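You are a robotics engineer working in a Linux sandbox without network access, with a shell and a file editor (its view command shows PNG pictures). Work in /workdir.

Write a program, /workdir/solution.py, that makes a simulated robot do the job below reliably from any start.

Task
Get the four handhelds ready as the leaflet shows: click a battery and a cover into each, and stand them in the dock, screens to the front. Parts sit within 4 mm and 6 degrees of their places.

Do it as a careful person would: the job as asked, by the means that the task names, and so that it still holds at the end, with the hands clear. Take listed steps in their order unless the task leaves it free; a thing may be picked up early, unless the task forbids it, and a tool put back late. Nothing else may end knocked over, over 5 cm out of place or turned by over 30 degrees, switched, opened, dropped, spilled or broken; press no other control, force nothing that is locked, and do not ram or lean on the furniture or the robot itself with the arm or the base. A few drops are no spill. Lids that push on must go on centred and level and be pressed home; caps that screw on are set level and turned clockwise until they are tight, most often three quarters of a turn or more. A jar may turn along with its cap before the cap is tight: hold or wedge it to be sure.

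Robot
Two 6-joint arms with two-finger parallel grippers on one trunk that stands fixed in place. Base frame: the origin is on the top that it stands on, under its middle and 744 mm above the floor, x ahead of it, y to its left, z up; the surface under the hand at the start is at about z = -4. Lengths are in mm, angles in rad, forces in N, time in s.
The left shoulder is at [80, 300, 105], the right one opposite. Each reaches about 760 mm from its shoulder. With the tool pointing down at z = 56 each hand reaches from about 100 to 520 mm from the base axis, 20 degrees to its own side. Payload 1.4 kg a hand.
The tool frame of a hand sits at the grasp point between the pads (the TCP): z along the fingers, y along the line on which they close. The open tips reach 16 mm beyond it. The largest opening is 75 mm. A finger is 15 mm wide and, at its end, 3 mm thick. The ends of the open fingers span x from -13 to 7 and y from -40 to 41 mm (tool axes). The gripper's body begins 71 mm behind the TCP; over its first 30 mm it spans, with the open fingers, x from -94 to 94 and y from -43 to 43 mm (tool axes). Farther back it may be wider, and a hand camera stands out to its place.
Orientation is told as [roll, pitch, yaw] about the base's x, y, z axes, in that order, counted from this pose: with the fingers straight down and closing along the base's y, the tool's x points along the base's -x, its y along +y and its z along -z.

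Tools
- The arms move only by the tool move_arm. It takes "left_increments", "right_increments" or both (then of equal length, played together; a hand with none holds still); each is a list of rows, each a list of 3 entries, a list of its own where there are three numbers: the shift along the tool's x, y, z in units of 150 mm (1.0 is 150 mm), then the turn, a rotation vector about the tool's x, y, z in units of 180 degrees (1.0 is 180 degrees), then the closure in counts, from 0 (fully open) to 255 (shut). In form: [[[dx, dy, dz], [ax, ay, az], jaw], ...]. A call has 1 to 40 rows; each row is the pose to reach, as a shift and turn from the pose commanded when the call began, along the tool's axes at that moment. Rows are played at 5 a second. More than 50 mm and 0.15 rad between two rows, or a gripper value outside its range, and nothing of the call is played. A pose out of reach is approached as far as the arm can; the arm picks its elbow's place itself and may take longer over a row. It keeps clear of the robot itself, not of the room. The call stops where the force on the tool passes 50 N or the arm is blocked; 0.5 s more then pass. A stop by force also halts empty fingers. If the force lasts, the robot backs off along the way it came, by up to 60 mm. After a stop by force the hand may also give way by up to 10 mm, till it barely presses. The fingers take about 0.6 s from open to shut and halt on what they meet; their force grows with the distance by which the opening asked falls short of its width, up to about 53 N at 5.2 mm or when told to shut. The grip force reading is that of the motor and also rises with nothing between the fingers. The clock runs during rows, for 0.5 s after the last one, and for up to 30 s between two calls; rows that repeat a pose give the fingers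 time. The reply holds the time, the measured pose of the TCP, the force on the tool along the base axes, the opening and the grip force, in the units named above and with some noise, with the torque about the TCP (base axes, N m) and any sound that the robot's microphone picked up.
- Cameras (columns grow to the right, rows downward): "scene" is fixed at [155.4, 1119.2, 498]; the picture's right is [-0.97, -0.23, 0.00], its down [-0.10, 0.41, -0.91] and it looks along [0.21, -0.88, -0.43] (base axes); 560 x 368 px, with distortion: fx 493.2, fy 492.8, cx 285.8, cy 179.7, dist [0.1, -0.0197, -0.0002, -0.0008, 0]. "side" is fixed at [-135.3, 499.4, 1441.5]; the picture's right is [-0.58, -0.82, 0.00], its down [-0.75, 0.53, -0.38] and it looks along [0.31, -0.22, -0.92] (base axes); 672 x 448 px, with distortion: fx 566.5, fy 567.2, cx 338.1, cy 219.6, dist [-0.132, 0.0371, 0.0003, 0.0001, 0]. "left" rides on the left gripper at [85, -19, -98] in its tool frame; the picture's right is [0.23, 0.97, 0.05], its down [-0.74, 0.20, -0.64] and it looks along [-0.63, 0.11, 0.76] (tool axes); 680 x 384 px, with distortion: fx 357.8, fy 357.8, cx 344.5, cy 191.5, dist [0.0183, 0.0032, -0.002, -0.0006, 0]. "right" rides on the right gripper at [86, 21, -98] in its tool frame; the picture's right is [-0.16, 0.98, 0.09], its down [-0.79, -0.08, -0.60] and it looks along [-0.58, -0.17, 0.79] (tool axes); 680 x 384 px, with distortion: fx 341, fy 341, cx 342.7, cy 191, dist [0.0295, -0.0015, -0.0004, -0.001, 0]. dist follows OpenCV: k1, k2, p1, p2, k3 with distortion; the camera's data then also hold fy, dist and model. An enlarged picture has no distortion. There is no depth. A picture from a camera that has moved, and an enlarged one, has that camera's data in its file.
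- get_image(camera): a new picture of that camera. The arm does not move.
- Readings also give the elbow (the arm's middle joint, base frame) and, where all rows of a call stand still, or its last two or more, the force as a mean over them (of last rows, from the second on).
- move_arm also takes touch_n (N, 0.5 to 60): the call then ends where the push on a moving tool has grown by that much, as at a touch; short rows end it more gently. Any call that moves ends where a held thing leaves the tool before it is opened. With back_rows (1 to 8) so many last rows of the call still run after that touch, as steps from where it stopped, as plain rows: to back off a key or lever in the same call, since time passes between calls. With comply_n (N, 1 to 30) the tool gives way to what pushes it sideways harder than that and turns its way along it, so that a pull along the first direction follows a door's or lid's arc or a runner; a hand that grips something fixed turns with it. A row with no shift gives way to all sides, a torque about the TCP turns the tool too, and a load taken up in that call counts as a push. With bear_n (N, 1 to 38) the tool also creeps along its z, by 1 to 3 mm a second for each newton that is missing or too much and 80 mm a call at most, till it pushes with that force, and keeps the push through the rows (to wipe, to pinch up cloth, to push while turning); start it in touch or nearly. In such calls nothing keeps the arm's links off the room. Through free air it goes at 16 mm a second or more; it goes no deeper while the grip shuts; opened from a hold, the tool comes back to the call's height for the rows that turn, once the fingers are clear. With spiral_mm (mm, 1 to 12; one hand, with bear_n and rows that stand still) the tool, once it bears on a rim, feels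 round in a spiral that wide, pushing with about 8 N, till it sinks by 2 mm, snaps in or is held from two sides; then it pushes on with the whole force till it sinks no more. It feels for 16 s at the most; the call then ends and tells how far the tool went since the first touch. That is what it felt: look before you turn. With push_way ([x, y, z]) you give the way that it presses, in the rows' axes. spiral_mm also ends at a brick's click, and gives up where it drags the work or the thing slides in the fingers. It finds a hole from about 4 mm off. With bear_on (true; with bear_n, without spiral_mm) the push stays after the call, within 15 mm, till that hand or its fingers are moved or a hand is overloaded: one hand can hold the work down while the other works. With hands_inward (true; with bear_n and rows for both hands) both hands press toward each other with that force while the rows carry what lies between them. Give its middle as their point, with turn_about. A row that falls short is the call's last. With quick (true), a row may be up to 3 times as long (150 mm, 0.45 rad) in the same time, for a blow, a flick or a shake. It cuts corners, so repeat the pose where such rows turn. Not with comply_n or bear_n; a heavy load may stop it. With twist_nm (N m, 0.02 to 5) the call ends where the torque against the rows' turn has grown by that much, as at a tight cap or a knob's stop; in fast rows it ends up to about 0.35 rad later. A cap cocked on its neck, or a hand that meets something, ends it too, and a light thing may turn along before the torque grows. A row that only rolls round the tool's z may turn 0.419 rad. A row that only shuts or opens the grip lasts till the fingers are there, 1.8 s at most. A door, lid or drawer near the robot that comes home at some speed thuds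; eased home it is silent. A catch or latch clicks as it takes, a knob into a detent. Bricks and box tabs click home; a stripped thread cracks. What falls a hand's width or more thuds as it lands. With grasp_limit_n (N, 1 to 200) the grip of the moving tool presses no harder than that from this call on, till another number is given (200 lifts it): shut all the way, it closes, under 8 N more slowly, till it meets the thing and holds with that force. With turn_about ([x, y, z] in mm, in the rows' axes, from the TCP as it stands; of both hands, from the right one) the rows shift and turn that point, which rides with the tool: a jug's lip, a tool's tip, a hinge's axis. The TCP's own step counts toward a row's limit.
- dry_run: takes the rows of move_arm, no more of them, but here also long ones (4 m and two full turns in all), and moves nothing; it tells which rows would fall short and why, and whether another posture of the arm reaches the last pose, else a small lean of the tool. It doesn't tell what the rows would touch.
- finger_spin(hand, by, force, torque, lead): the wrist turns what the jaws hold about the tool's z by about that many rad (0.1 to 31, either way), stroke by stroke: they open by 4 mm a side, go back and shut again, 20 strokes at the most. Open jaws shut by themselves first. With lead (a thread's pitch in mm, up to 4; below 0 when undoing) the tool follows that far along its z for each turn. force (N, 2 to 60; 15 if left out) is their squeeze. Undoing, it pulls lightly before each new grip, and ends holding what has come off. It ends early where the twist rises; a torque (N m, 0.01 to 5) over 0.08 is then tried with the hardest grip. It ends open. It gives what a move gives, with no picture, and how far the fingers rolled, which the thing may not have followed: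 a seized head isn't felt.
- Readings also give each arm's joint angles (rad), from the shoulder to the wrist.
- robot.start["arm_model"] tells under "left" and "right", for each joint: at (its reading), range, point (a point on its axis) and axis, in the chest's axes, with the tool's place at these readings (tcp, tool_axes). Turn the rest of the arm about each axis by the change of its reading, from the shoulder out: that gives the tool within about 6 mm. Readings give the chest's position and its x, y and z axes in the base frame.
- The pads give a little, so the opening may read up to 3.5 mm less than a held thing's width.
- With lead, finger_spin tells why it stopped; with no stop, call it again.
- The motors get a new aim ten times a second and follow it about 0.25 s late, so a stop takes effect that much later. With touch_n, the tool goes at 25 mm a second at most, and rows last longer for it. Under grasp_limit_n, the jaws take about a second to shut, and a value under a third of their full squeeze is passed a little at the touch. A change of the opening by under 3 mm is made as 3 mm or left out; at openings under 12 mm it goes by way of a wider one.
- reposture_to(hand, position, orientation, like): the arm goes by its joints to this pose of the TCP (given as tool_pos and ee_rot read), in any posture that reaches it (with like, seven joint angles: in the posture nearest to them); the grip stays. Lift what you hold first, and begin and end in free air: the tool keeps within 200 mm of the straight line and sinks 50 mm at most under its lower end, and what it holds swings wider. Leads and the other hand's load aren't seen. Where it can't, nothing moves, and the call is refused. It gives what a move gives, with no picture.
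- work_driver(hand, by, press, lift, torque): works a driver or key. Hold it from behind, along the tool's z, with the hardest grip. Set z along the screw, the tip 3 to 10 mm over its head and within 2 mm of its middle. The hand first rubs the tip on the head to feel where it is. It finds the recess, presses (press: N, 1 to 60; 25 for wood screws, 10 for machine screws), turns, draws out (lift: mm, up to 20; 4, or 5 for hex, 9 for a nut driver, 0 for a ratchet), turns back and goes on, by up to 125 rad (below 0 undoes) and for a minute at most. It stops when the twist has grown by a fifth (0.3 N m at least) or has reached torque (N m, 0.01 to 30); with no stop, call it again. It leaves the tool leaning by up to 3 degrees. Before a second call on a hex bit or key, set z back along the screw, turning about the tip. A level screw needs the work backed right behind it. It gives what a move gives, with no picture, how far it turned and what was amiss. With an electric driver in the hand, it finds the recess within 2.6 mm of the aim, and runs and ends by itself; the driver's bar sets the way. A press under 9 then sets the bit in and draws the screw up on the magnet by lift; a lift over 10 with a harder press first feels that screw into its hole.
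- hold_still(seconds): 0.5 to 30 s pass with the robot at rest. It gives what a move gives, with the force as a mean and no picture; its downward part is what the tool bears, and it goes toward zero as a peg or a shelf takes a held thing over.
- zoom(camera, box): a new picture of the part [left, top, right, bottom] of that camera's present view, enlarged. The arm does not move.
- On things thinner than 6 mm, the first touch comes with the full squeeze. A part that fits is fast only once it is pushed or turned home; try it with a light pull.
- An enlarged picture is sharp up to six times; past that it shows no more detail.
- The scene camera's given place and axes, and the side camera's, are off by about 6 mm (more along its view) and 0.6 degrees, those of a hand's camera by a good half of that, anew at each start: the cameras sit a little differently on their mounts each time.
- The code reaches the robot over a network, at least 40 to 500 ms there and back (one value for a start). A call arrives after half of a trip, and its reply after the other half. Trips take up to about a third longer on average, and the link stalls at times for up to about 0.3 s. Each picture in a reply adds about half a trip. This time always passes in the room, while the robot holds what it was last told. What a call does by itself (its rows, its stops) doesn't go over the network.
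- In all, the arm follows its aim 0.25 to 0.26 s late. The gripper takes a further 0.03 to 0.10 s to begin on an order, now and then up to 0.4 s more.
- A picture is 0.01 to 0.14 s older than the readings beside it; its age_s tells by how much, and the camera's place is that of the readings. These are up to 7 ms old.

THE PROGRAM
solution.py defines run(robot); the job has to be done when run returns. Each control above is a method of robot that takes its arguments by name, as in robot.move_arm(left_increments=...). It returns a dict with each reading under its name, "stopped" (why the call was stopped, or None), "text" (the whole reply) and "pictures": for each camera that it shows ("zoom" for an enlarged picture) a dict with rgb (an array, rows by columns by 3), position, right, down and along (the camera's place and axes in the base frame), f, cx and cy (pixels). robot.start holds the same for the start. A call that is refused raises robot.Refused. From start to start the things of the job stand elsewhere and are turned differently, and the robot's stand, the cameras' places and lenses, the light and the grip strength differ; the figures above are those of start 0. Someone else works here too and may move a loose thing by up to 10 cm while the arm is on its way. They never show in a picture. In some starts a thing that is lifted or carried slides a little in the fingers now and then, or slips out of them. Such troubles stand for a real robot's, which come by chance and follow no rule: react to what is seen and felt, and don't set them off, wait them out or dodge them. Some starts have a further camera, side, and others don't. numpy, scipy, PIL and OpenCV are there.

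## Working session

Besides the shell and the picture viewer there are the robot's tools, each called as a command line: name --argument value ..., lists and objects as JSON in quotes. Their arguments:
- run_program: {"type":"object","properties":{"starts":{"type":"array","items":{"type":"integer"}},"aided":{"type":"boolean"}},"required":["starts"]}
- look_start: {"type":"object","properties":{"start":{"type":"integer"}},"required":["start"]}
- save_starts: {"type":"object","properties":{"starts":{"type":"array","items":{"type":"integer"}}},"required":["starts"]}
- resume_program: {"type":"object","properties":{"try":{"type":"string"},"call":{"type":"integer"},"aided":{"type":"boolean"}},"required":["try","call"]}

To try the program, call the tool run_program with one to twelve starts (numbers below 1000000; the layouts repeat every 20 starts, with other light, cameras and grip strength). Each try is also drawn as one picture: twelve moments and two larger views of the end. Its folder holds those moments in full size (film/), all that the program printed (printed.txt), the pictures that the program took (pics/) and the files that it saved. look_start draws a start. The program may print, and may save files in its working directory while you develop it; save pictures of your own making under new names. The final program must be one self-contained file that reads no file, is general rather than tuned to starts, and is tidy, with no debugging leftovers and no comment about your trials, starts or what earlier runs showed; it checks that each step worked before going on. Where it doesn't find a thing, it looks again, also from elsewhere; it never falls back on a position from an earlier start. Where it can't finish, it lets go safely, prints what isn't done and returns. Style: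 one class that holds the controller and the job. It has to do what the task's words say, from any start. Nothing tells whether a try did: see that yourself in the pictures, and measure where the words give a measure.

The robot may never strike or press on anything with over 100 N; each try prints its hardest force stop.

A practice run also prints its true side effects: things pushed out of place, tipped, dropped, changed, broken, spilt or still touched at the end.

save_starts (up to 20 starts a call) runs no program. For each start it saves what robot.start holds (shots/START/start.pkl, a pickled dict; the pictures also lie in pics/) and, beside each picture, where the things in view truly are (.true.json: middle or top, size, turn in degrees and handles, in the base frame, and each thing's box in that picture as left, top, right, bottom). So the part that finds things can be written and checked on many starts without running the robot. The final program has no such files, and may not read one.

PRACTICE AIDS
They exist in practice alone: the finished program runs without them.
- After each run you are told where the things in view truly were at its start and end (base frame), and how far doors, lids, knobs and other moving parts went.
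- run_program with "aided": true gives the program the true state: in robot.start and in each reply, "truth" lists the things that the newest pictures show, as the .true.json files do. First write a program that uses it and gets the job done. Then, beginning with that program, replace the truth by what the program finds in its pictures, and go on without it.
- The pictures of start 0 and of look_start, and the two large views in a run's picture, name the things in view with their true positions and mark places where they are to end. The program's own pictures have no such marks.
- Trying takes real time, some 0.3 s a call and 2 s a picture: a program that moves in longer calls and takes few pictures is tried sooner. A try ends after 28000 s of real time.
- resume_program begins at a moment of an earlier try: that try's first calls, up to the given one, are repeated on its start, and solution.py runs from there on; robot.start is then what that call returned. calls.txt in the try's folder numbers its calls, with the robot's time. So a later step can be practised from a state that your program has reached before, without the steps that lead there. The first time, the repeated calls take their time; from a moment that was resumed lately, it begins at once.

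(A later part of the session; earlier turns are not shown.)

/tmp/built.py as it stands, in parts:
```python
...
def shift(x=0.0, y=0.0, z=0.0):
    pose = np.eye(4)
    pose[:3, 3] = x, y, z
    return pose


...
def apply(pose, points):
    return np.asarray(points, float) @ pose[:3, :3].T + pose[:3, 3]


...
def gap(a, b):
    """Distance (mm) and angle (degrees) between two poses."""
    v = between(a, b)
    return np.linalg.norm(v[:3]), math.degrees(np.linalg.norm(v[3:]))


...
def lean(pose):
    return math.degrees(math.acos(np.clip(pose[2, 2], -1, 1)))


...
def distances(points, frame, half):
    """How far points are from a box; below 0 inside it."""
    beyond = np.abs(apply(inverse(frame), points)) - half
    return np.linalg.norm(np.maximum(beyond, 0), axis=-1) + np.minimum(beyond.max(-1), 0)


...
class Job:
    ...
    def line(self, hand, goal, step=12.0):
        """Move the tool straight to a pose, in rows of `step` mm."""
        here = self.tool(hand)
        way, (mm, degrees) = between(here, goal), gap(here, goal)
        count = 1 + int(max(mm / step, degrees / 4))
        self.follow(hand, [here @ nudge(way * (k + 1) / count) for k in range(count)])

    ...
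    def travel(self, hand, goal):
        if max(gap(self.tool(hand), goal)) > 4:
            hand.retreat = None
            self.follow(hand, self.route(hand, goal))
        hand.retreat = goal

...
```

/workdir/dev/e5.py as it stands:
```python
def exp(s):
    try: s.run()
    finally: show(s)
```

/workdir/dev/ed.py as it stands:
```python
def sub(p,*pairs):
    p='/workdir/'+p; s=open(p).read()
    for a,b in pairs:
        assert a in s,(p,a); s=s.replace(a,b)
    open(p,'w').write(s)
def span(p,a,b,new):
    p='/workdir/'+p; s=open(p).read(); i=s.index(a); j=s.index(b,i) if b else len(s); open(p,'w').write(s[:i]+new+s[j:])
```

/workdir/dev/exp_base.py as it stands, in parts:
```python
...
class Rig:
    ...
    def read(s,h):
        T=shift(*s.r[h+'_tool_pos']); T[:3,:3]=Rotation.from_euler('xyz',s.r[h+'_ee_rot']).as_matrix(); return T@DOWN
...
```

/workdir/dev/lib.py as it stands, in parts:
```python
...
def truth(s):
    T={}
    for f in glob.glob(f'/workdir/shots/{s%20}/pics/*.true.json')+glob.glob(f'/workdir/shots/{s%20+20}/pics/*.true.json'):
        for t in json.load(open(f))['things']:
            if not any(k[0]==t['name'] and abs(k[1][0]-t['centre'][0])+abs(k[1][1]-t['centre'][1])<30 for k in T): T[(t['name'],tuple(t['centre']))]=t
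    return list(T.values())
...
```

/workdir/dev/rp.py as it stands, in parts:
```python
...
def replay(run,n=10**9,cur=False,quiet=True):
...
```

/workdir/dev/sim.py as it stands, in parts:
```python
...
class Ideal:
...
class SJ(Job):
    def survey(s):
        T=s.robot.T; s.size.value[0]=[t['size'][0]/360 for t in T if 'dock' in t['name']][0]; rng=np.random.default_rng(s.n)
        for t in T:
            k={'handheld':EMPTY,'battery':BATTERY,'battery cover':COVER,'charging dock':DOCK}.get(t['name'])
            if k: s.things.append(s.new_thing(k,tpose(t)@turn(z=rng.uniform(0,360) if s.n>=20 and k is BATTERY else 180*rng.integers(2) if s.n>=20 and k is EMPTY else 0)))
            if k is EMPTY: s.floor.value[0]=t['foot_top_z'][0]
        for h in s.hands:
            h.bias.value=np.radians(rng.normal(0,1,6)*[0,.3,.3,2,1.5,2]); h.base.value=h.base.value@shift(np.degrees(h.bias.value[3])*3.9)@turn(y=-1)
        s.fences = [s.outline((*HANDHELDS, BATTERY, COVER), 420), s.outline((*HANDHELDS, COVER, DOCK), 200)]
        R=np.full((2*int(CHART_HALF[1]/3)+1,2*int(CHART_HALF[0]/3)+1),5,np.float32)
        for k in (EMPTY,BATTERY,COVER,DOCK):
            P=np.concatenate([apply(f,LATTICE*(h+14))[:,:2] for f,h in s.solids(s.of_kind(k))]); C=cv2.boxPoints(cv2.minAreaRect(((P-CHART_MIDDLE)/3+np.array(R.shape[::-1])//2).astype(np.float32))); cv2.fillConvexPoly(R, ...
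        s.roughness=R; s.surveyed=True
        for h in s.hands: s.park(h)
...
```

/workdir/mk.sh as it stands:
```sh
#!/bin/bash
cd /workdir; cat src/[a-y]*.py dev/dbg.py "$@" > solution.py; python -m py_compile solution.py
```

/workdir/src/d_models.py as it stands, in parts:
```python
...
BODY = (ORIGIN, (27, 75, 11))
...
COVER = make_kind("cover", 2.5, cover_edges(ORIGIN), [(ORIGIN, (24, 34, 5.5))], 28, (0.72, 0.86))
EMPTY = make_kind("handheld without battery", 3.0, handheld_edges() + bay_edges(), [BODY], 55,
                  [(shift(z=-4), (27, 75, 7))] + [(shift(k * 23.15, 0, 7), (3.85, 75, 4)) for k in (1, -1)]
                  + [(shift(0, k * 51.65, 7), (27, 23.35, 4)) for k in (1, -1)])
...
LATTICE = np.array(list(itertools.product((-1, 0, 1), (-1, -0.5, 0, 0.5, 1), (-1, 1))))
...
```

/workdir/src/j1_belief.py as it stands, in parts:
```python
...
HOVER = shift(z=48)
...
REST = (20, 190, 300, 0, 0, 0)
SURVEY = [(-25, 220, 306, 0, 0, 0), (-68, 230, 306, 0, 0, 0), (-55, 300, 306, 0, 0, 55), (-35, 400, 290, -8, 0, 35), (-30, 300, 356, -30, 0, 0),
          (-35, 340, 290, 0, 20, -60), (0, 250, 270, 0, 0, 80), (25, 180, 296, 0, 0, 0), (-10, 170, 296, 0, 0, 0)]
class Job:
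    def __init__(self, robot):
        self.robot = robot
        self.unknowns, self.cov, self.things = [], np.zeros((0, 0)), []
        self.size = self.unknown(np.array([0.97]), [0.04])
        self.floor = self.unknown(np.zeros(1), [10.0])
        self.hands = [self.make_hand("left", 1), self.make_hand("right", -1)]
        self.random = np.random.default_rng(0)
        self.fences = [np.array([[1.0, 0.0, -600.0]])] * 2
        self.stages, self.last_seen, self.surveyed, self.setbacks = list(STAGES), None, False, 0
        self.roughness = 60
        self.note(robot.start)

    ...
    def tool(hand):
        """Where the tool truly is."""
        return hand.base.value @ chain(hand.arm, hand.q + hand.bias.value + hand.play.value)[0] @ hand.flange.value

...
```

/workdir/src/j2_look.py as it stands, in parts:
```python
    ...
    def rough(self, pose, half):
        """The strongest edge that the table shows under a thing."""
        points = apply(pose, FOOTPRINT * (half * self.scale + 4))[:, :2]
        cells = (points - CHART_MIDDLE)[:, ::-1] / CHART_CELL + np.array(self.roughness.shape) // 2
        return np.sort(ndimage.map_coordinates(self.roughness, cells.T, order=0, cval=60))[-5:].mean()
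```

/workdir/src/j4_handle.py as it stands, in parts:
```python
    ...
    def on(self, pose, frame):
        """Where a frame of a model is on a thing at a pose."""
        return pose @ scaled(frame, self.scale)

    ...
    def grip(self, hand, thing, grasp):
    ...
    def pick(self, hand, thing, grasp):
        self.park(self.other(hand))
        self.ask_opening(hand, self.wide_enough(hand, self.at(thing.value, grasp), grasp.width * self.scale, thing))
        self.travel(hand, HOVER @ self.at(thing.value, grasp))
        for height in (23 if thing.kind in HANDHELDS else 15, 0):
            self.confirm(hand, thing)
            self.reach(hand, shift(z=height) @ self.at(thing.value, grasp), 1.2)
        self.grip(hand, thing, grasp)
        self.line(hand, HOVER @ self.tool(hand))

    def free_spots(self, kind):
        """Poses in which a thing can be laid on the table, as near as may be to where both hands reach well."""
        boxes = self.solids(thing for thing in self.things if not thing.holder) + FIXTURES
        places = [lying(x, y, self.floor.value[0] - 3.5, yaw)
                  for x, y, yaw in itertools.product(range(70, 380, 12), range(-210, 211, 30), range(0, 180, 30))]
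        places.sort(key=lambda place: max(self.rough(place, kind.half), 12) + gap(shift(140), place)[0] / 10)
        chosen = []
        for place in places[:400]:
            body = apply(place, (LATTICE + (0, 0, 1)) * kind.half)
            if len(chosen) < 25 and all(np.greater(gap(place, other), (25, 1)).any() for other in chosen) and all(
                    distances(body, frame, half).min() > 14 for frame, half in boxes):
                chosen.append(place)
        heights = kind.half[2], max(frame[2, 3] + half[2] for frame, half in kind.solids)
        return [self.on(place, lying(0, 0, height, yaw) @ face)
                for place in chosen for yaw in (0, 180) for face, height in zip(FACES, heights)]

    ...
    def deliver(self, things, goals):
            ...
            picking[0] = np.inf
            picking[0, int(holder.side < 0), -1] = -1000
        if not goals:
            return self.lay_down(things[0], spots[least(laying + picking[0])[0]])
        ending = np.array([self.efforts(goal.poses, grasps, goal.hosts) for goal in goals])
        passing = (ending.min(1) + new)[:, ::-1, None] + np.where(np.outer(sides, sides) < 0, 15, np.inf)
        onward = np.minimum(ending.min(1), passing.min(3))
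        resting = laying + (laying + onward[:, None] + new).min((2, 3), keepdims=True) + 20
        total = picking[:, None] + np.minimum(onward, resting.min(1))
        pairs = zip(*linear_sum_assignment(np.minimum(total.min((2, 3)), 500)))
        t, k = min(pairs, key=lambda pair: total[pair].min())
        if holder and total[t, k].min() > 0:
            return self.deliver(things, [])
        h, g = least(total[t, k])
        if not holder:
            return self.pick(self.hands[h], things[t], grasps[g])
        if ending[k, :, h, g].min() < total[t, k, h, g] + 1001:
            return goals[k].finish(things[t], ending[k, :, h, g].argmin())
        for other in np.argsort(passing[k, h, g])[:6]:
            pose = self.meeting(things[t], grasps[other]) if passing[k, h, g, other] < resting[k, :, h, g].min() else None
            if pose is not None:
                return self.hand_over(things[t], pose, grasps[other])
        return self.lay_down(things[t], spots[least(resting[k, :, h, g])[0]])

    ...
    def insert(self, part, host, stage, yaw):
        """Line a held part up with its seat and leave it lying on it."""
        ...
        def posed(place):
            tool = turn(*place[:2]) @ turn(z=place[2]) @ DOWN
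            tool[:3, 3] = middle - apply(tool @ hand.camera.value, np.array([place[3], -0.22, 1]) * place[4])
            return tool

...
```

```bash
cd /workdir/dev && export OMP_NUM_THREADS=1 OPENBLAS_NUM_THREADS=1 && cat > /tmp/p3.py <<'EOF'
from ed import *
sub('src/j4_handle.py',('''        """Poses in which a thing can be laid on the table, as near as may be to where both hands reach well."""''','''        """Poses in which a thing can be laid down: plain places near where both hands reach well, and places
        that things of its kind were taken from."""'''))
span('src/j4_handle.py','        places.sort(key','        heights = kind.half','''        prices = [max(self.rough(place, kind.half), 12) + gap(shift(140), place)[0] / 10 for place in places]
        chosen = []
        for most, group in ((20, [places[k] for k in np.argsort(prices)[:400] if prices[k] < 50]),
                            (25, [place for other, place in self.vacated if other is kind])):
            for place in group:
                body = apply(place, (LATTICE + (0, 0, 1)) * kind.half)
                if len(chosen) < most and all(np.greater(gap(place, other), (25, 1)).any() for other in chosen) and all(
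                        distances(body, frame, half).min() > 10 for frame, half in boxes):
                    chosen.append(place)
''')
sub('src/j4_handle.py',('''        self.grip(hand, thing, grasp)
        self.line(hand, HOVER @ self.tool(hand))
''','''        if lean(thing.value) < 2 and thing.value[2, 3] < self.floor.value[0] + thing.kind.half[2] + 3:
            self.vacated.append((thing.kind, self.on(thing.value, shift(z=-thing.kind.half[2]))))
        self.grip(hand, thing, grasp)
        self.line(hand, HOVER @ self.tool(hand))
'''),
("resting.min(1))","resting.min(1, initial=np.inf))"),
("resting[k, :, h, g].min() else","resting[k, :, h, g].min(initial=500) else"))
sub('src/j1_belief.py',("self.roughness = 60\n","self.roughness, self.vacated = 60, []\n"))
sub('dev/sim.py',("        T=s.robot.T; s.size","""        for h in s.hands:
            for p in SURVEY: s.travel(h,s.posed(h,p))
        T=s.robot.T; s.size"""))
EOF
python - <<'EOF'
import sys; sys.path.insert(0,'/workdir/dev'); exec(open('/tmp/p3.py').read())
EOF
cat > /tmp/q.py <<'EOF'
import sys; sys.path.insert(0,'/workdir/dev')
from sim import *
for n in range(20):
    r=Ideal(n); job=r.job=SJ(r); job.n=n
    if not r.leaf: continue
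    h=job.hands[0]; out=[]
    for p in SURVEY+[REST]:
        r.least=999; job.travel(h,job.posed(h,p)); out.append(round(r.least))
    print(n,r.leaf['centre'],r.leaf['size'],r.leaf['yaw'],out)
print(set(t['name'] for n in range(20) for t in truth(n)))
EOF
python /tmp/q.py; (python sim.py 6 13 > /tmp/a.txt & python sim.py 26 21 > /tmp/b.txt; wait); cat /tmp/a.txt /tmp/b.txt
```

```text
   #1 l F [-0.2  0.4  0.2] z 139.7 op 75.0 heard: snap
   #2 l F [-0.2  0.4  0.2] z 139.7 op 75.0 heard: snap
   #3 l F [-0.2  0.4  0.2] z 139.7 op 75.0 heard: snap
   #4 l F [-0.2  0.4  0.2] z 120.3 op 75.0 heard: snap
   #5 l F [-0.2  0.4  0.2] z 190.0 op 75.0 heard: snap
   #6 l F [-0.2  0.4  0.2] z 146.8 op 75.0 heard: snap
   #7 l F [-0.2  0.4  0.2] z 103.7 op 75.0 heard: snap
   #8 l F [-0.2  0.4  0.2] z 129.7 op 75.0 heard: snap
   #9 l F [-0.2  0.4  0.2] z 129.7 op 75.0 heard: snap
   #10 l F [-0.2  0.4  0.2] z 133.7 op 75.0 heard: snap
3 [529.0, 472.0, 127.0] [428.0, 196.0, 270.0] -85.0 [40, 197, 271, 149, 144, 100, 94, 124, 204, 198]
   #1 l F [-0.8  1.4 -1.2] z 139.6 op 75.0 heard: snap
   #2 l F [-0.8  1.4 -1.2] z 139.7 op 75.0 heard: snap
   #3 l F [-0.8  1.4 -1.2] z 139.7 op 75.0 heard: snap
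   #4 l F [-0.8  1.4 -1.2] z 120.3 op 75.0 heard: snap
   #5 l F [-0.8  1.4 -1.2] z 190.0 op 75.0 heard: snap
   #6 l F [-0.8  1.4 -1.2] z 146.8 op 75.0 heard: snap
   #7 l F [-0.8  1.4 -1.2] z 103.6 op 75.0 heard: snap
   #8 l F [-0.8  1.4 -1.2] z 129.6 op 75.0 heard: snap
   #9 l F [-0.8  1.4 -1.2] z 129.7 op 75.0 heard: snap
   #10 l F [-0.8  1.4 -1.2] z 133.7 op 75.0 heard: snap
4 [626.0, 421.0, 125.0] [417.0, 191.0, 263.0] -88.0 [120, 274, 327, 175, 176, 165, 167, 208, 289, 284]
   #1 l F [ 0.1 -0.4 -0.8] z 139.6 op 75.0 heard: snap
   #2 l F [ 0.1 -0.4 -0.8] z 139.6 op 75.0 heard: snap
   #3 l F [ 0.1 -0.4 -0.8] z 139.7 op 75.0 heard: snap
   #4 l F [ 0.1 -0.4 -0.8] z 120.3 op 75.0 heard: snap
   #5 l F [ 0.1 -0.4 -0.8] z 189.8 op 75.0 heard: snap
   #6 l F [ 0.1 -0.4 -0.8] z 146.7 op 75.0 heard: snap
   #7 l F [ 0.1 -0.4 -0.8] z 103.6 op 75.0 heard: snap
   #8 l F [ 0.1 -0.4 -0.8] z 129.6 op 75.0 heard: snap
   #9 l F [ 0.1 -0.4 -0.8] z 129.6 op 75.0 heard: snap
   #10 l F [ 0.1 -0.4 -0.8] z 133.6 op 75.0 heard: snap
7 [578.0, 381.0, 127.0] [431.0, 198.0, 272.0] -91.0 [61, 217, 260, 103, 104, 107, 107, 158, 237, 233]
   #1 l F [ 0.7 -0.3 -0.2] z 139.7 op 75.0 heard: snap
   #2 l F [ 0.7 -0.3 -0.2] z 139.7 op 75.0 heard: snap
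   #3 l F [ 0.7 -0.3 -0.2] z 139.7 op 75.0 heard: snap
   #4 l F [ 0.7 -0.3 -0.2] z 120.4 op 75.0 heard: snap
   #5 l F [ 0.7 -0.3 -0.2] z 190.0 op 75.0 heard: snap
   #6 l F [ 0.7 -0.3 -0.2] z 146.7 op 75.0 heard: snap
   #7 l F [ 0.7 -0.3 -0.2] z 103.7 op 75.0 heard: snap
   #8 l F [ 0.7 -0.3 -0.2] z 129.7 op 75.0 heard: snap
   #9 l F [ 0.7 -0.3 -0.2] z 129.7 op 75.0 heard: snap
   #10 l F [ 0.7 -0.3 -0.2] z 133.7 op 75.0 heard: snap
11 [603.0, 434.0, 127.0] [413.0, 189.0, 261.0] -88.0 [96, 253, 312, 166, 165, 145, 147, 187, 268, 262]
   #1 l F [-0.6 -1.1 -0.7] z 139.8 op 75.0 heard: snap
   #2 l F [-0.6 -1.1 -0.7] z 139.7 op 75.0 heard: snap
   #3 l F [-0.6 -1.1 -0.7] z 139.7 op 75.0 heard: snap
   #4 l F [-0.6 -1.1 -0.7] z 120.3 op 75.0 heard: snap
   #5 l F [-0.6 -1.1 -0.7] z 190.0 op 75.0 heard: snap
   #6 l F [-0.6 -1.1 -0.7] z 146.8 op 75.0 heard: snap
   #7 l F [-0.6 -1.1 -0.7] z 103.7 op 75.0 heard: snap
   #8 l F [-0.6 -1.1 -0.7] z 129.8 op 75.0 heard: snap
   #9 l F [-0.6 -1.1 -0.7] z 129.8 op 75.0 heard: snap
   #10 l F [-0.6 -1.1 -0.7] z 133.8 op 75.0 heard: snap
12 [555.0, 458.0, 131.0] [423.0, 194.0, 268.0] -102.0 [6, 165, 246, 138, 121, 80, 62, 108, 180, 178]
   #1 l F [0.6 0.7 0.3] z 139.7 op 75.0 heard: snap
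   #2 l F [0.6 0.7 0.3] z 139.7 op 75.0 heard: snap
   #3 l F [0.6 0.7 0.3] z 139.7 op 75.0 heard: snap
   #4 l F [0.6 0.7 0.3] z 120.4 op 75.0 heard: snap
   #5 l F [0.6 0.7 0.3] z 190.0 op 75.0 heard: snap
   #6 l F [0.6 0.7 0.3] z 146.8 op 75.0 heard: snap
   #7 l F [0.6 0.7 0.3] z 103.7 op 75.0 heard: snap
   #8 l F [0.6 0.7 0.3] z 129.7 op 75.0 heard: snap
   #9 l F [0.6 0.7 0.3] z 129.7 op 75.0 heard: snap
   #10 l F [0.6 0.7 0.3] z 133.7 op 75.0 heard: snap
14 [590.0, 426.0, 136.0] [433.0, 199.0, 274.0] -91.0 [71, 224, 280, 134, 134, 115, 117, 165, 243, 239]
   #1 l F [0.7 0.2 0.6] z 139.7 op 75.0 heard: snap
   #2 l F [0.7 0.2 0.6] z 139.7 op 75.0 heard: snap
   #3 l F [0.7 0.2 0.6] z 139.7 op 75.0 heard: snap
   #4 l F [0.7 0.2 0.6] z 120.4 op 75.0 heard: snap
   #5 l F [0.7 0.2 0.6] z 190.0 op 75.0 heard: snap
   #6 l F [0.7 0.2 0.6] z 146.8 op 75.0 heard: snap
   #7 l F [0.7 0.2 0.6] z 103.7 op 75.0 heard: snap
   #8 l F [0.7 0.2 0.6] z 129.7 op 75.0 heard: snap
   #9 l F [0.7 0.2 0.6] z 129.7 op 75.0 heard: snap
   #10 l F [0.7 0.2 0.6] z 133.7 op 75.0 heard: snap
15 [459.0, 498.0, 126.0] [401.0, 184.0, 254.0] -80.0 [-6, 165, 257, 171, 151, 101, 61, 76, 157, 150]
   #1 l F [-0.2 -0.3 -0.4] z 139.7 op 75.0 heard: snap
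   #2 l F [-0.2 -0.3 -0.4] z 139.7 op 75.0 heard: snap
   #3 l F [-0.2 -0.3 -0.4] z 139.7 op 75.0 heard: snap
   #4 l F [-0.2 -0.3 -0.4] z 120.3 op 75.0 heard: snap
   #5 l F [-0.2 -0.3 -0.4] z 190.0 op 75.0 heard: snap
   #6 l F [-0.2 -0.3 -0.4] z 146.8 op 75.0 heard: snap
   #7 l F [-0.2 -0.3 -0.4] z 103.7 op 75.0 heard: snap
   #8 l F [-0.2 -0.3 -0.4] z 129.7 op 75.0 heard: snap
   #9 l F [-0.2 -0.3 -0.4] z 129.7 op 75.0 heard: snap
   #10 l F [-0.2 -0.3 -0.4] z 133.7 op 75.0 heard: snap
17 [511.0, 481.0, 131.0] [446.0, 204.0, 282.0] -85.0 [19, 178, 254, 141, 132, 85, 76, 104, 184, 178]
   #1 l F [1.5 0.  0.4] z 139.8 op 75.0 heard: snap
   #2 l F [1.5 0.  0.4] z 139.8 op 75.0 heard: snap
   #3 l F [1.5 0.  0.4] z 139.8 op 75.0 heard: snap
   #4 l F [1.5 0.  0.4] z 120.4 op 75.0 heard: snap
   #5 l F [1.5 0.  0.4] z 190.0 op 75.0 heard: snap
   #6 l F [1.5 0.  0.4] z 146.8 op 75.0 heard: snap
   #7 l F [1.5 0.  0.4] z 103.8 op 75.0 heard: snap
   #8 l F [1.5 0.  0.4] z 129.8 op 75.0 heard: snap
   #9 l F [1.5 0.  0.4] z 129.8 op 75.0 heard: snap
   #10 l F [1.5 0.  0.4] z 133.8 op 75.0 heard: snap
19 [568.0, 430.0, 125.0] [413.0, 189.0, 261.0] -101.0 [37, 179, 248, 123, 114, 78, 75, 131, 205, 201]
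{'teal t-shirt', 'battery cover', 'battery', 'charging dock', 'handheld tray', 'returns basket', 'leaflet', 'battery tray', 'folded orange t-shirt', 'cover tray', 'handheld'}
6 ok docked 4 calls 234 t 498 cpu 15 relays 0 0 0 blind 0 overs 4 setbacks 0 leaf 999 
13 ok docked 4 calls 241 t 527 cpu 21 relays 0 0 1 blind 0 overs 4 setbacks 0 leaf 999 
26 ok docked 4 calls 234 t 513 cpu 16 relays 0 0 0 blind 0 overs 4 setbacks 0 leaf 999 
21 ok docked 4 calls 242 t 517 cpu 21 relays 0 0 1 blind 0 overs 4 setbacks 0 leaf 999 
```

```bash
cd /workdir && ./mk.sh dev/e5.py && df -h /workdir | tail -1 && du -sh runs
```

```text
/dev/vda        252G  2.7G   79G   4% /
1.1G	runs
```

run_program --starts '[15,6,13,1]' --aided true

```text
start 15: the program crashed; ended at 2 s after 2 calls; force stops 0; side effects: none; picture: runs/016_start15/film.png
truly, at the start (base frame, mm): charging dock middle [452.0, 75.0, 28.0], turned -72.0 degrees; handheld middle [231.0, 179.0, 13.0], turned 99.0 degrees; handheld middle [233.0, 106.0, 13.0], turned 90.0 degrees; handheld middle [242.0, -3.0, 13.0], turned 99.0 degrees; handheld middle [244.0, -82.0, 13.0], turned 93.0 degrees; battery middle [213.0, 417.0, 9.0], turned 2.0 degrees; battery cover middle [264.0, -225.0, 8.0], turned 83.0 degrees; battery middle [188.0, 344.0, 9.0], turned 78.0 degrees; battery cover middle [249.0, -313.0, 8.0], turned 75.0 degrees; battery middle [285.0, 410.0, 9.0], turned -110.0 degrees; battery cover middle [346.0, -215.0, 8.0], turned -37.0 degrees; battery middle [276.0, 350.0, 9.0], turned -94.0 degrees; battery cover middle [355.0, -295.0, 8.0], turned -78.0 degrees; cover tray middle [298.0, -260.0, 4.0], turned -90.0 degrees; leaflet middle [459.0, 498.0, 126.0], turned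 -80.0 degrees; battery tray middle [246.0, 379.0, 4.0], turned -93.0 degrees
truly, at the end (base frame, mm): charging dock middle [452.0, 75.0, 28.0], turned -72.0 degrees; handheld middle [231.0, 179.0, 13.0], turned 99.0 degrees; handheld middle [233.0, 106.0, 13.0], turned 90.0 degrees; handheld middle [242.0, -3.0, 13.0], turned 99.0 degrees; handheld middle [244.0, -82.0, 13.0], turned 93.0 degrees; battery middle [213.0, 417.0, 9.0], turned 2.0 degrees; battery cover middle [264.0, -225.0, 8.0], turned 83.0 degrees; battery middle [188.0, 344.0, 9.0], turned 78.0 degrees; battery cover middle [249.0, -313.0, 8.0], turned 75.0 degrees; battery middle [285.0, 410.0, 9.0], turned -110.0 degrees; battery cover middle [346.0, -215.0, 8.0], turned -37.0 degrees; battery middle [276.0, 350.0, 9.0], turned -94.0 degrees; battery cover middle [355.0, -295.0, 8.0], turned -78.0 degrees; cover tray middle [298.0, -260.0, 4.0], turned -90.0 degrees; battery tray middle [246.0, 379.0, 4.0], turned -93.0 degrees; handheld tray middle [237.0, 49.0, 4.0], turned -87.0 degrees
    dock [466.8  68.8  -5.8] -72.7 0.0
Traceback (most recent call last):
  File "solution.py", line 1545, in run
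    try: exp(job)
         ~~~^^^^^
  File "solution.py", line 1600, in exp
    try: s.run()
         ~~~~~^^
  File "solution.py", line 1515, in run
    self.persist(self.work, 25)
    ~~~~~~~~~~~~^^^^^^^^^^^^^^^
  File "solution.py", line 1509, in persist
    return action()
  File "solution.py", line 1489, in work
    self.survey()
    ~~~~~~~~~~~^^
  File "solution.py", line 910, in survey
    self.scan(self.track(views[-1]))
    ~~~~~~~~~^^^^^^^^^^^^^^^^^^^^^^^
  File "solution.py", line 873, in scan
    self.examine(view, [(kind, spot @ pose) for kind, pose in options])
    ~~~~~~~~~~~~^^^^^^^^^^^^^^^^^^^^^^^^^^^^^^^^^^^^^^^^^^^^^^^^^^^^^^^
  File "solution.py", line 1596, in _examine
    JOB[0]=s; k=len(view.found); FITS.clear(); _dis(s,view,g)
                                               ~~~~^^^^^^^^^^
  File "solution.py", line 885, in examine
    if fit.score < kind.scores[1] or fit.support < kind.support or inside(pose[:3, 3], self.solids(view.found, 2)):
       ^^^^^^^^^^^^^^^^^^^^^^^^^^
ValueError: setting an array element with a sequence. The requested array has an inhomogeneous shape after 1 dimensions. The detected shape was (2,) + inhomogeneous part.

start 6: the program crashed; ended at 3 s after 2 calls; force stops 0; side effects: none; picture: runs/016_start6/film.png
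truly, at the start (base frame, mm): charging dock middle [410.0, 54.0, 29.0], turned -77.0 degrees; handheld middle [213.0, 201.0, 13.0], turned 90.0 degrees; handheld middle [213.0, 116.0, 13.0], turned 90.0 degrees; handheld middle [213.0, 31.0, 13.0], turned 90.0 degrees; handheld middle [213.0, -54.0, 13.0], turned -87.0 degrees; battery middle [199.0, 418.0, 9.0], turned 98.0 degrees; battery cover middle [214.0, -184.0, 8.0], turned -75.0 degrees; battery middle [193.0, 351.0, 9.0], turned -169.0 degrees; battery cover middle [218.0, -258.0, 8.0], turned 101.0 degrees; battery middle [285.0, 417.0, 9.0], turned 3.0 degrees; battery cover middle [315.0, -175.0, 8.0], turned 91.0 degrees; battery middle [288.0, 336.0, 9.0], turned 107.0 degrees; battery cover middle [322.0, -248.0, 8.0], turned -93.0 degrees; cover tray middle [267.0, -219.0, 3.0], turned -87.0 degrees; folded orange t-shirt middle [544.0, -464.0, 58.0], turned -90.0 degrees; folded orange t-shirt middle [545.0, -469.0, 37.0], turned -88.0 degrees
truly, at the end (base frame, mm): charging dock middle [410.0, 54.0, 29.0], turned -77.0 degrees; handheld middle [213.0, 201.0, 13.0], turned 90.0 degrees; handheld middle [213.0, 116.0, 13.0], turned 90.0 degrees; handheld middle [213.0, 31.0, 13.0], turned 90.0 degrees; handheld middle [213.0, -54.0, 13.0], turned -87.0 degrees; battery middle [199.0, 418.0, 9.0], turned 98.0 degrees; battery cover middle [214.0, -184.0, 8.0], turned -75.0 degrees; battery middle [193.0, 351.0, 9.0], turned -169.0 degrees; battery cover middle [218.0, -258.0, 8.0], turned 101.0 degrees; battery middle [285.0, 417.0, 9.0], turned 3.0 degrees; battery cover middle [315.0, -175.0, 8.0], turned 91.0 degrees; battery middle [288.0, 336.0, 9.0], turned 107.0 degrees; battery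 cover middle [322.0, -248.0, 8.0], turned -93.0 degrees; battery tray middle [245.0, 375.0, 3.0], turned -94.0 degrees; cover tray middle [267.0, -219.0, 3.0], turned -87.0 degrees; handheld tray middle [213.0, 74.0, 3.0], turned -90.0 degrees
Traceback (most recent call last):
  File "solution.py", line 1545, in run
    try: exp(job)
         ~~~^^^^^
  File "solution.py", line 1600, in exp
    try: s.run()
         ~~~~~^^
  File "solution.py", line 1515, in run
    self.persist(self.work, 25)
    ~~~~~~~~~~~~^^^^^^^^^^^^^^^
  File "solution.py", line 1509, in persist
    return action()
  File "solution.py", line 1489, in work
    self.survey()
    ~~~~~~~~~~~^^
  File "solution.py", line 910, in survey
    self.scan(self.track(views[-1]))
    ~~~~~~~~~^^^^^^^^^^^^^^^^^^^^^^^
  File "solution.py", line 873, in scan
    self.examine(view, [(kind, spot @ pose) for kind, pose in options])
    ~~~~~~~~~~~~^^^^^^^^^^^^^^^^^^^^^^^^^^^^^^^^^^^^^^^^^^^^^^^^^^^^^^^
  File "solution.py", line 1596, in _examine
    JOB[0]=s; k=len(view.found); FITS.clear(); _dis(s,view,g)
                                               ~~~~^^^^^^^^^^
  File "solution.py", line 885, in examine
    if fit.score < kind.scores[1] or fit.support < kind.support or inside(pose[:3, 3], self.solids(view.found, 2)):
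       ^^^^^^^^^^^^^^^^^^^^^^^^^^
ValueError: setting an array element with a sequence. The requested array has an inhomogeneous shape after 1 dimensions. The detected shape was (2,) + inhomogeneous part.

start 13: the program crashed; ended at 2 s after 2 calls; force stops 0; side effects: none; picture: runs/016_start13/film.png
truly, at the start (base frame, mm): charging dock middle [424.0, 186.0, 26.0], turned -82.0 degrees; handheld middle [240.0, 294.0, 10.0], turned 98.0 degrees; handheld middle [252.0, 213.0, 10.0], turned 96.0 degrees; handheld middle [269.0, 133.0, 10.0], turned -82.0 degrees; handheld middle [274.0, 53.0, 10.0], turned 108.0 degrees; battery middle [188.0, 480.0, 6.0], turned -90.0 degrees; battery cover middle [260.0, -95.0, 5.0], turned 1.0 degrees; battery middle [210.0, 406.0, 6.0], turned -118.0 degrees; battery cover middle [276.0, -177.0, 5.0], turned 107.0 degrees; battery middle [256.0, 521.0, 6.0], turned 166.0 degrees; battery cover middle [351.0, -90.0, 5.0], turned -73.0 degrees; battery middle [283.0, 454.0, 6.0], turned -33.0 degrees; battery cover middle [354.0, -175.0, 5.0], turned 180.0 degrees; teal t-shirt middle [335.0, -401.0, 35.0], its own corners (two of the hem, then the upper outer ends) [[319.0, -368.0, 1.0], [308.0, -393.0, 1.0], [361.0, -471.0, 0.0], [256.0, -310.0, 0.0]], the middle of its top edge [357.0, -343.0, 2.0], 19% lying open; returns basket middle [329.0, -396.0, 17.0], turned -83.0 degrees; folded orange t-shirt middle [612.0, -348.0, 55.0], turned -83.0 degrees
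truly, at the end (base frame, mm): charging dock middle [424.0, 186.0, 26.0], turned -82.0 degrees; handheld middle [240.0, 294.0, 10.0], turned 98.0 degrees; handheld middle [252.0, 213.0, 10.0], turned 96.0 degrees; handheld middle [269.0, 133.0, 10.0], turned -82.0 degrees; handheld middle [274.0, 53.0, 10.0], turned 108.0 degrees; battery middle [188.0, 480.0, 6.0], turned -90.0 degrees; battery cover middle [260.0, -95.0, 5.0], turned 1.0 degrees; battery middle [210.0, 406.0, 6.0], turned -118.0 degrees; battery cover middle [276.0, -177.0, 5.0], turned 107.0 degrees; battery middle [256.0, 521.0, 6.0], turned 166.0 degrees; battery cover middle [351.0, -90.0, 5.0], turned -73.0 degrees; battery middle [283.0, 454.0, 6.0], turned -33.0 degrees; battery cover middle [354.0, -175.0, 5.0], turned 180.0 degrees; handheld tray middle [257.0, 173.0, 0.0], turned -82.0 degrees; teal t-shirt middle [335.0, -401.0, 35.0], its own corners (two of the hem, then the upper outer ends) [[319.0, -368.0, 1.0], [308.0, -393.0, 1.0], [361.0, -471.0, 0.0], [256.0, -310.0, 0.0]], the middle of its top edge [357.0, -343.0, 2.0], 19% lying open; returns basket middle [329.0, -396.0, 17.0], turned -83.0 degrees
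    dock [420.9 170.5  -3.4] -85.6 0.0
Traceback (most recent call last):
  File "solution.py", line 1545, in run
    try: exp(job)
         ~~~^^^^^
  File "solution.py", line 1600, in exp
    try: s.run()
         ~~~~~^^
  File "solution.py", line 1515, in run
    self.persist(self.work, 25)
    ~~~~~~~~~~~~^^^^^^^^^^^^^^^
  File "solution.py", line 1509, in persist
    return action()
  File "solution.py", line 1489, in work
    self.survey()
    ~~~~~~~~~~~^^
  File "solution.py", line 910, in survey
    self.scan(self.track(views[-1]))
    ~~~~~~~~~^^^^^^^^^^^^^^^^^^^^^^^
  File "solution.py", line 873, in scan
    self.examine(view, [(kind, spot @ pose) for kind, pose in options])
    ~~~~~~~~~~~~^^^^^^^^^^^^^^^^^^^^^^^^^^^^^^^^^^^^^^^^^^^^^^^^^^^^^^^
  File "solution.py", line 1596, in _examine
    JOB[0]=s; k=len(view.found); FITS.clear(); _dis(s,view,g)
                                               ~~~~^^^^^^^^^^
  File "solution.py", line 885, in examine
    if fit.score < kind.scores[1] or fit.support < kind.support or inside(pose[:3, 3], self.solids(view.found, 2)):
       ^^^^^^^^^^^^^^^^^^^^^^^^^^
ValueError: setting an array element with a sequence. The requested array has an inhomogeneous shape after 1 dimensions. The detected shape was (2,) + inhomogeneous part.

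start 1: the program crashed; ended at 3 s after 2 calls; force stops 0; side effects: none; picture: runs/016_start1/film.png
truly, at the start (base frame, mm): charging dock middle [481.0, 155.0, 23.0], turned -96.0 degrees; handheld middle [284.0, 241.0, 9.0], turned 92.0 degrees; handheld middle [278.0, 175.0, 9.0], turned 93.0 degrees; handheld middle [281.0, 94.0, 9.0], turned 93.0 degrees; handheld middle [285.0, 12.0, 9.0], turned -73.0 degrees; battery middle [222.0, 457.0, 5.0], turned 24.0 degrees; battery cover middle [254.0, -124.0, 3.0], turned 72.0 degrees; battery middle [254.0, 386.0, 5.0], turned 70.0 degrees; battery cover middle [266.0, -205.0, 3.0], turned -179.0 degrees; battery middle [306.0, 473.0, 5.0], turned -79.0 degrees; battery cover middle [347.0, -134.0, 3.0], turned 0.0 degrees; battery middle [322.0, 416.0, 5.0], turned 115.0 degrees; battery cover middle [347.0, -207.0, 3.0], turned 91.0 degrees; teal t-shirt middle [305.0, -428.0, 34.0], its own corners (two of the hem, then the upper outer ends) [[292.0, -394.0, 0.0], [278.0, -418.0, 0.0], [324.0, -501.0, -1.0], [235.0, -331.0, -1.0]], the middle of its top edge [332.0, -374.0, 2.0], 19% lying open; returns basket middle [299.0, -423.0, 18.0], turned -89.0 degrees; cover tray middle [292.0, -168.0, -1.0], turned -90.0 degrees
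truly, at the end (base frame, mm): charging dock middle [481.0, 155.0, 23.0], turned -96.0 degrees; handheld middle [284.0, 241.0, 9.0], turned 92.0 degrees; handheld middle [278.0, 175.0, 9.0], turned 93.0 degrees; handheld middle [281.0, 94.0, 9.0], turned 93.0 degrees; handheld middle [285.0, 12.0, 9.0], turned -73.0 degrees; battery middle [222.0, 457.0, 5.0], turned 24.0 degrees; battery cover middle [254.0, -124.0, 3.0], turned 72.0 degrees; battery middle [254.0, 386.0, 5.0], turned 70.0 degrees; battery cover middle [266.0, -205.0, 3.0], turned -179.0 degrees; battery middle [306.0, 473.0, 5.0], turned -79.0 degrees; battery cover middle [347.0, -134.0, 3.0], turned 0.0 degrees; battery middle [322.0, 416.0, 5.0], turned 115.0 degrees; battery cover middle [347.0, -207.0, 3.0], turned 91.0 degrees; handheld tray middle [279.0, 134.0, 0.0], turned -87.0 degrees; teal t-shirt middle [305.0, -428.0, 34.0], its own corners (two of the hem, then the upper outer ends) [[292.0, -394.0, 0.0], [278.0, -418.0, 0.0], [324.0, -501.0, -1.0], [235.0, -331.0, -1.0]], the middle of its top edge [332.0, -374.0, 2.0], 19% lying open; returns basket middle [299.0, -423.0, 18.0], turned -89.0 degrees
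Traceback (most recent call last):
  File "solution.py", line 1545, in run
    try: exp(job)
         ~~~^^^^^
  File "solution.py", line 1600, in exp
    try: s.run()
         ~~~~~^^
  File "solution.py", line 1515, in run
    self.persist(self.work, 25)
    ~~~~~~~~~~~~^^^^^^^^^^^^^^^
  File "solution.py", line 1509, in persist
    return action()
  File "solution.py", line 1489, in work
    self.survey()
    ~~~~~~~~~~~^^
  File "solution.py", line 910, in survey
    self.scan(self.track(views[-1]))
    ~~~~~~~~~^^^^^^^^^^^^^^^^^^^^^^^
  File "solution.py", line 873, in scan
    self.examine(view, [(kind, spot @ pose) for kind, pose in options])
    ~~~~~~~~~~~~^^^^^^^^^^^^^^^^^^^^^^^^^^^^^^^^^^^^^^^^^^^^^^^^^^^^^^^
  File "solution.py", line 1596, in _examine
    JOB[0]=s; k=len(view.found); FITS.clear(); _dis(s,view,g)
                                               ~~~~^^^^^^^^^^
  File "solution.py", line 885, in examine
    if fit.score < kind.scores[1] or fit.support < kind.support or inside(pose[:3, 3], self.solids(view.found, 2)):
       ^^^^^^^^^^^^^^^^^^^^^^^^^^
ValueError: setting an array element with a sequence. The requested array has an inhomogeneous shape after 1 dimensions. The detected shape was (2,) + inhomogeneous part.
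```

```bash
cd /workdir/dev && export OMP_NUM_THREADS=1 OPENBLAS_NUM_THREADS=1 && python - <<'EOF'
from ed import *
sub('src/d_models.py',("[BODY], 55,\n                  [(shift(z=-4)","[BODY], 55, (0.7, 0.8),\n                  [(shift(z=-4)"))
EOF
cd .. && ./mk.sh dev/e5.py && cd dev && time python - <<'EOF'
from rp import *
G=replay('014',60,cur=True,quiet=False)
EOF
```

```text
#36 t95 PICK L batt[320, 302, 8] g(-90,0,y5)
#45 t110 INSERT batt[320, 303, 53] emptH[271, 22, 11]  0
DIVERGED at 50
    battery [268.6 114.7  32.8] 79.8 0.4
    battery [231.  385.7   7. ] 104.4 0.1
    battery [232.8 313.4   7.2] 95.6 0.1
    battery [336.8 372.5   7.1] 60.7 0.3
    cover [ 254.8 -305.     5.6] 52.4 0.0
    cover [ 248.5 -215.5    5.6] 74.0 0.0
    cover [ 338.2 -221.3    5.6] 89.7 0.1
    cover [ 363.2 -300.3    5.6] 29.6 0.0
    dock [454.9  45.8  -3.7] -88.6 0.2
    handheld without battery [270.8 190.8  10.9] -98.7 0.2
    handheld without battery [270.9  21.9  11. ] 85.0 0.4
    handheld without battery [268.8 114.2  10.8] 79.6 0.2
    handheld without battery [264.  -54.6  11. ] 90.5 0.0
real	1m4.274s
user	1m4.159s
sys	0m0.196s
```

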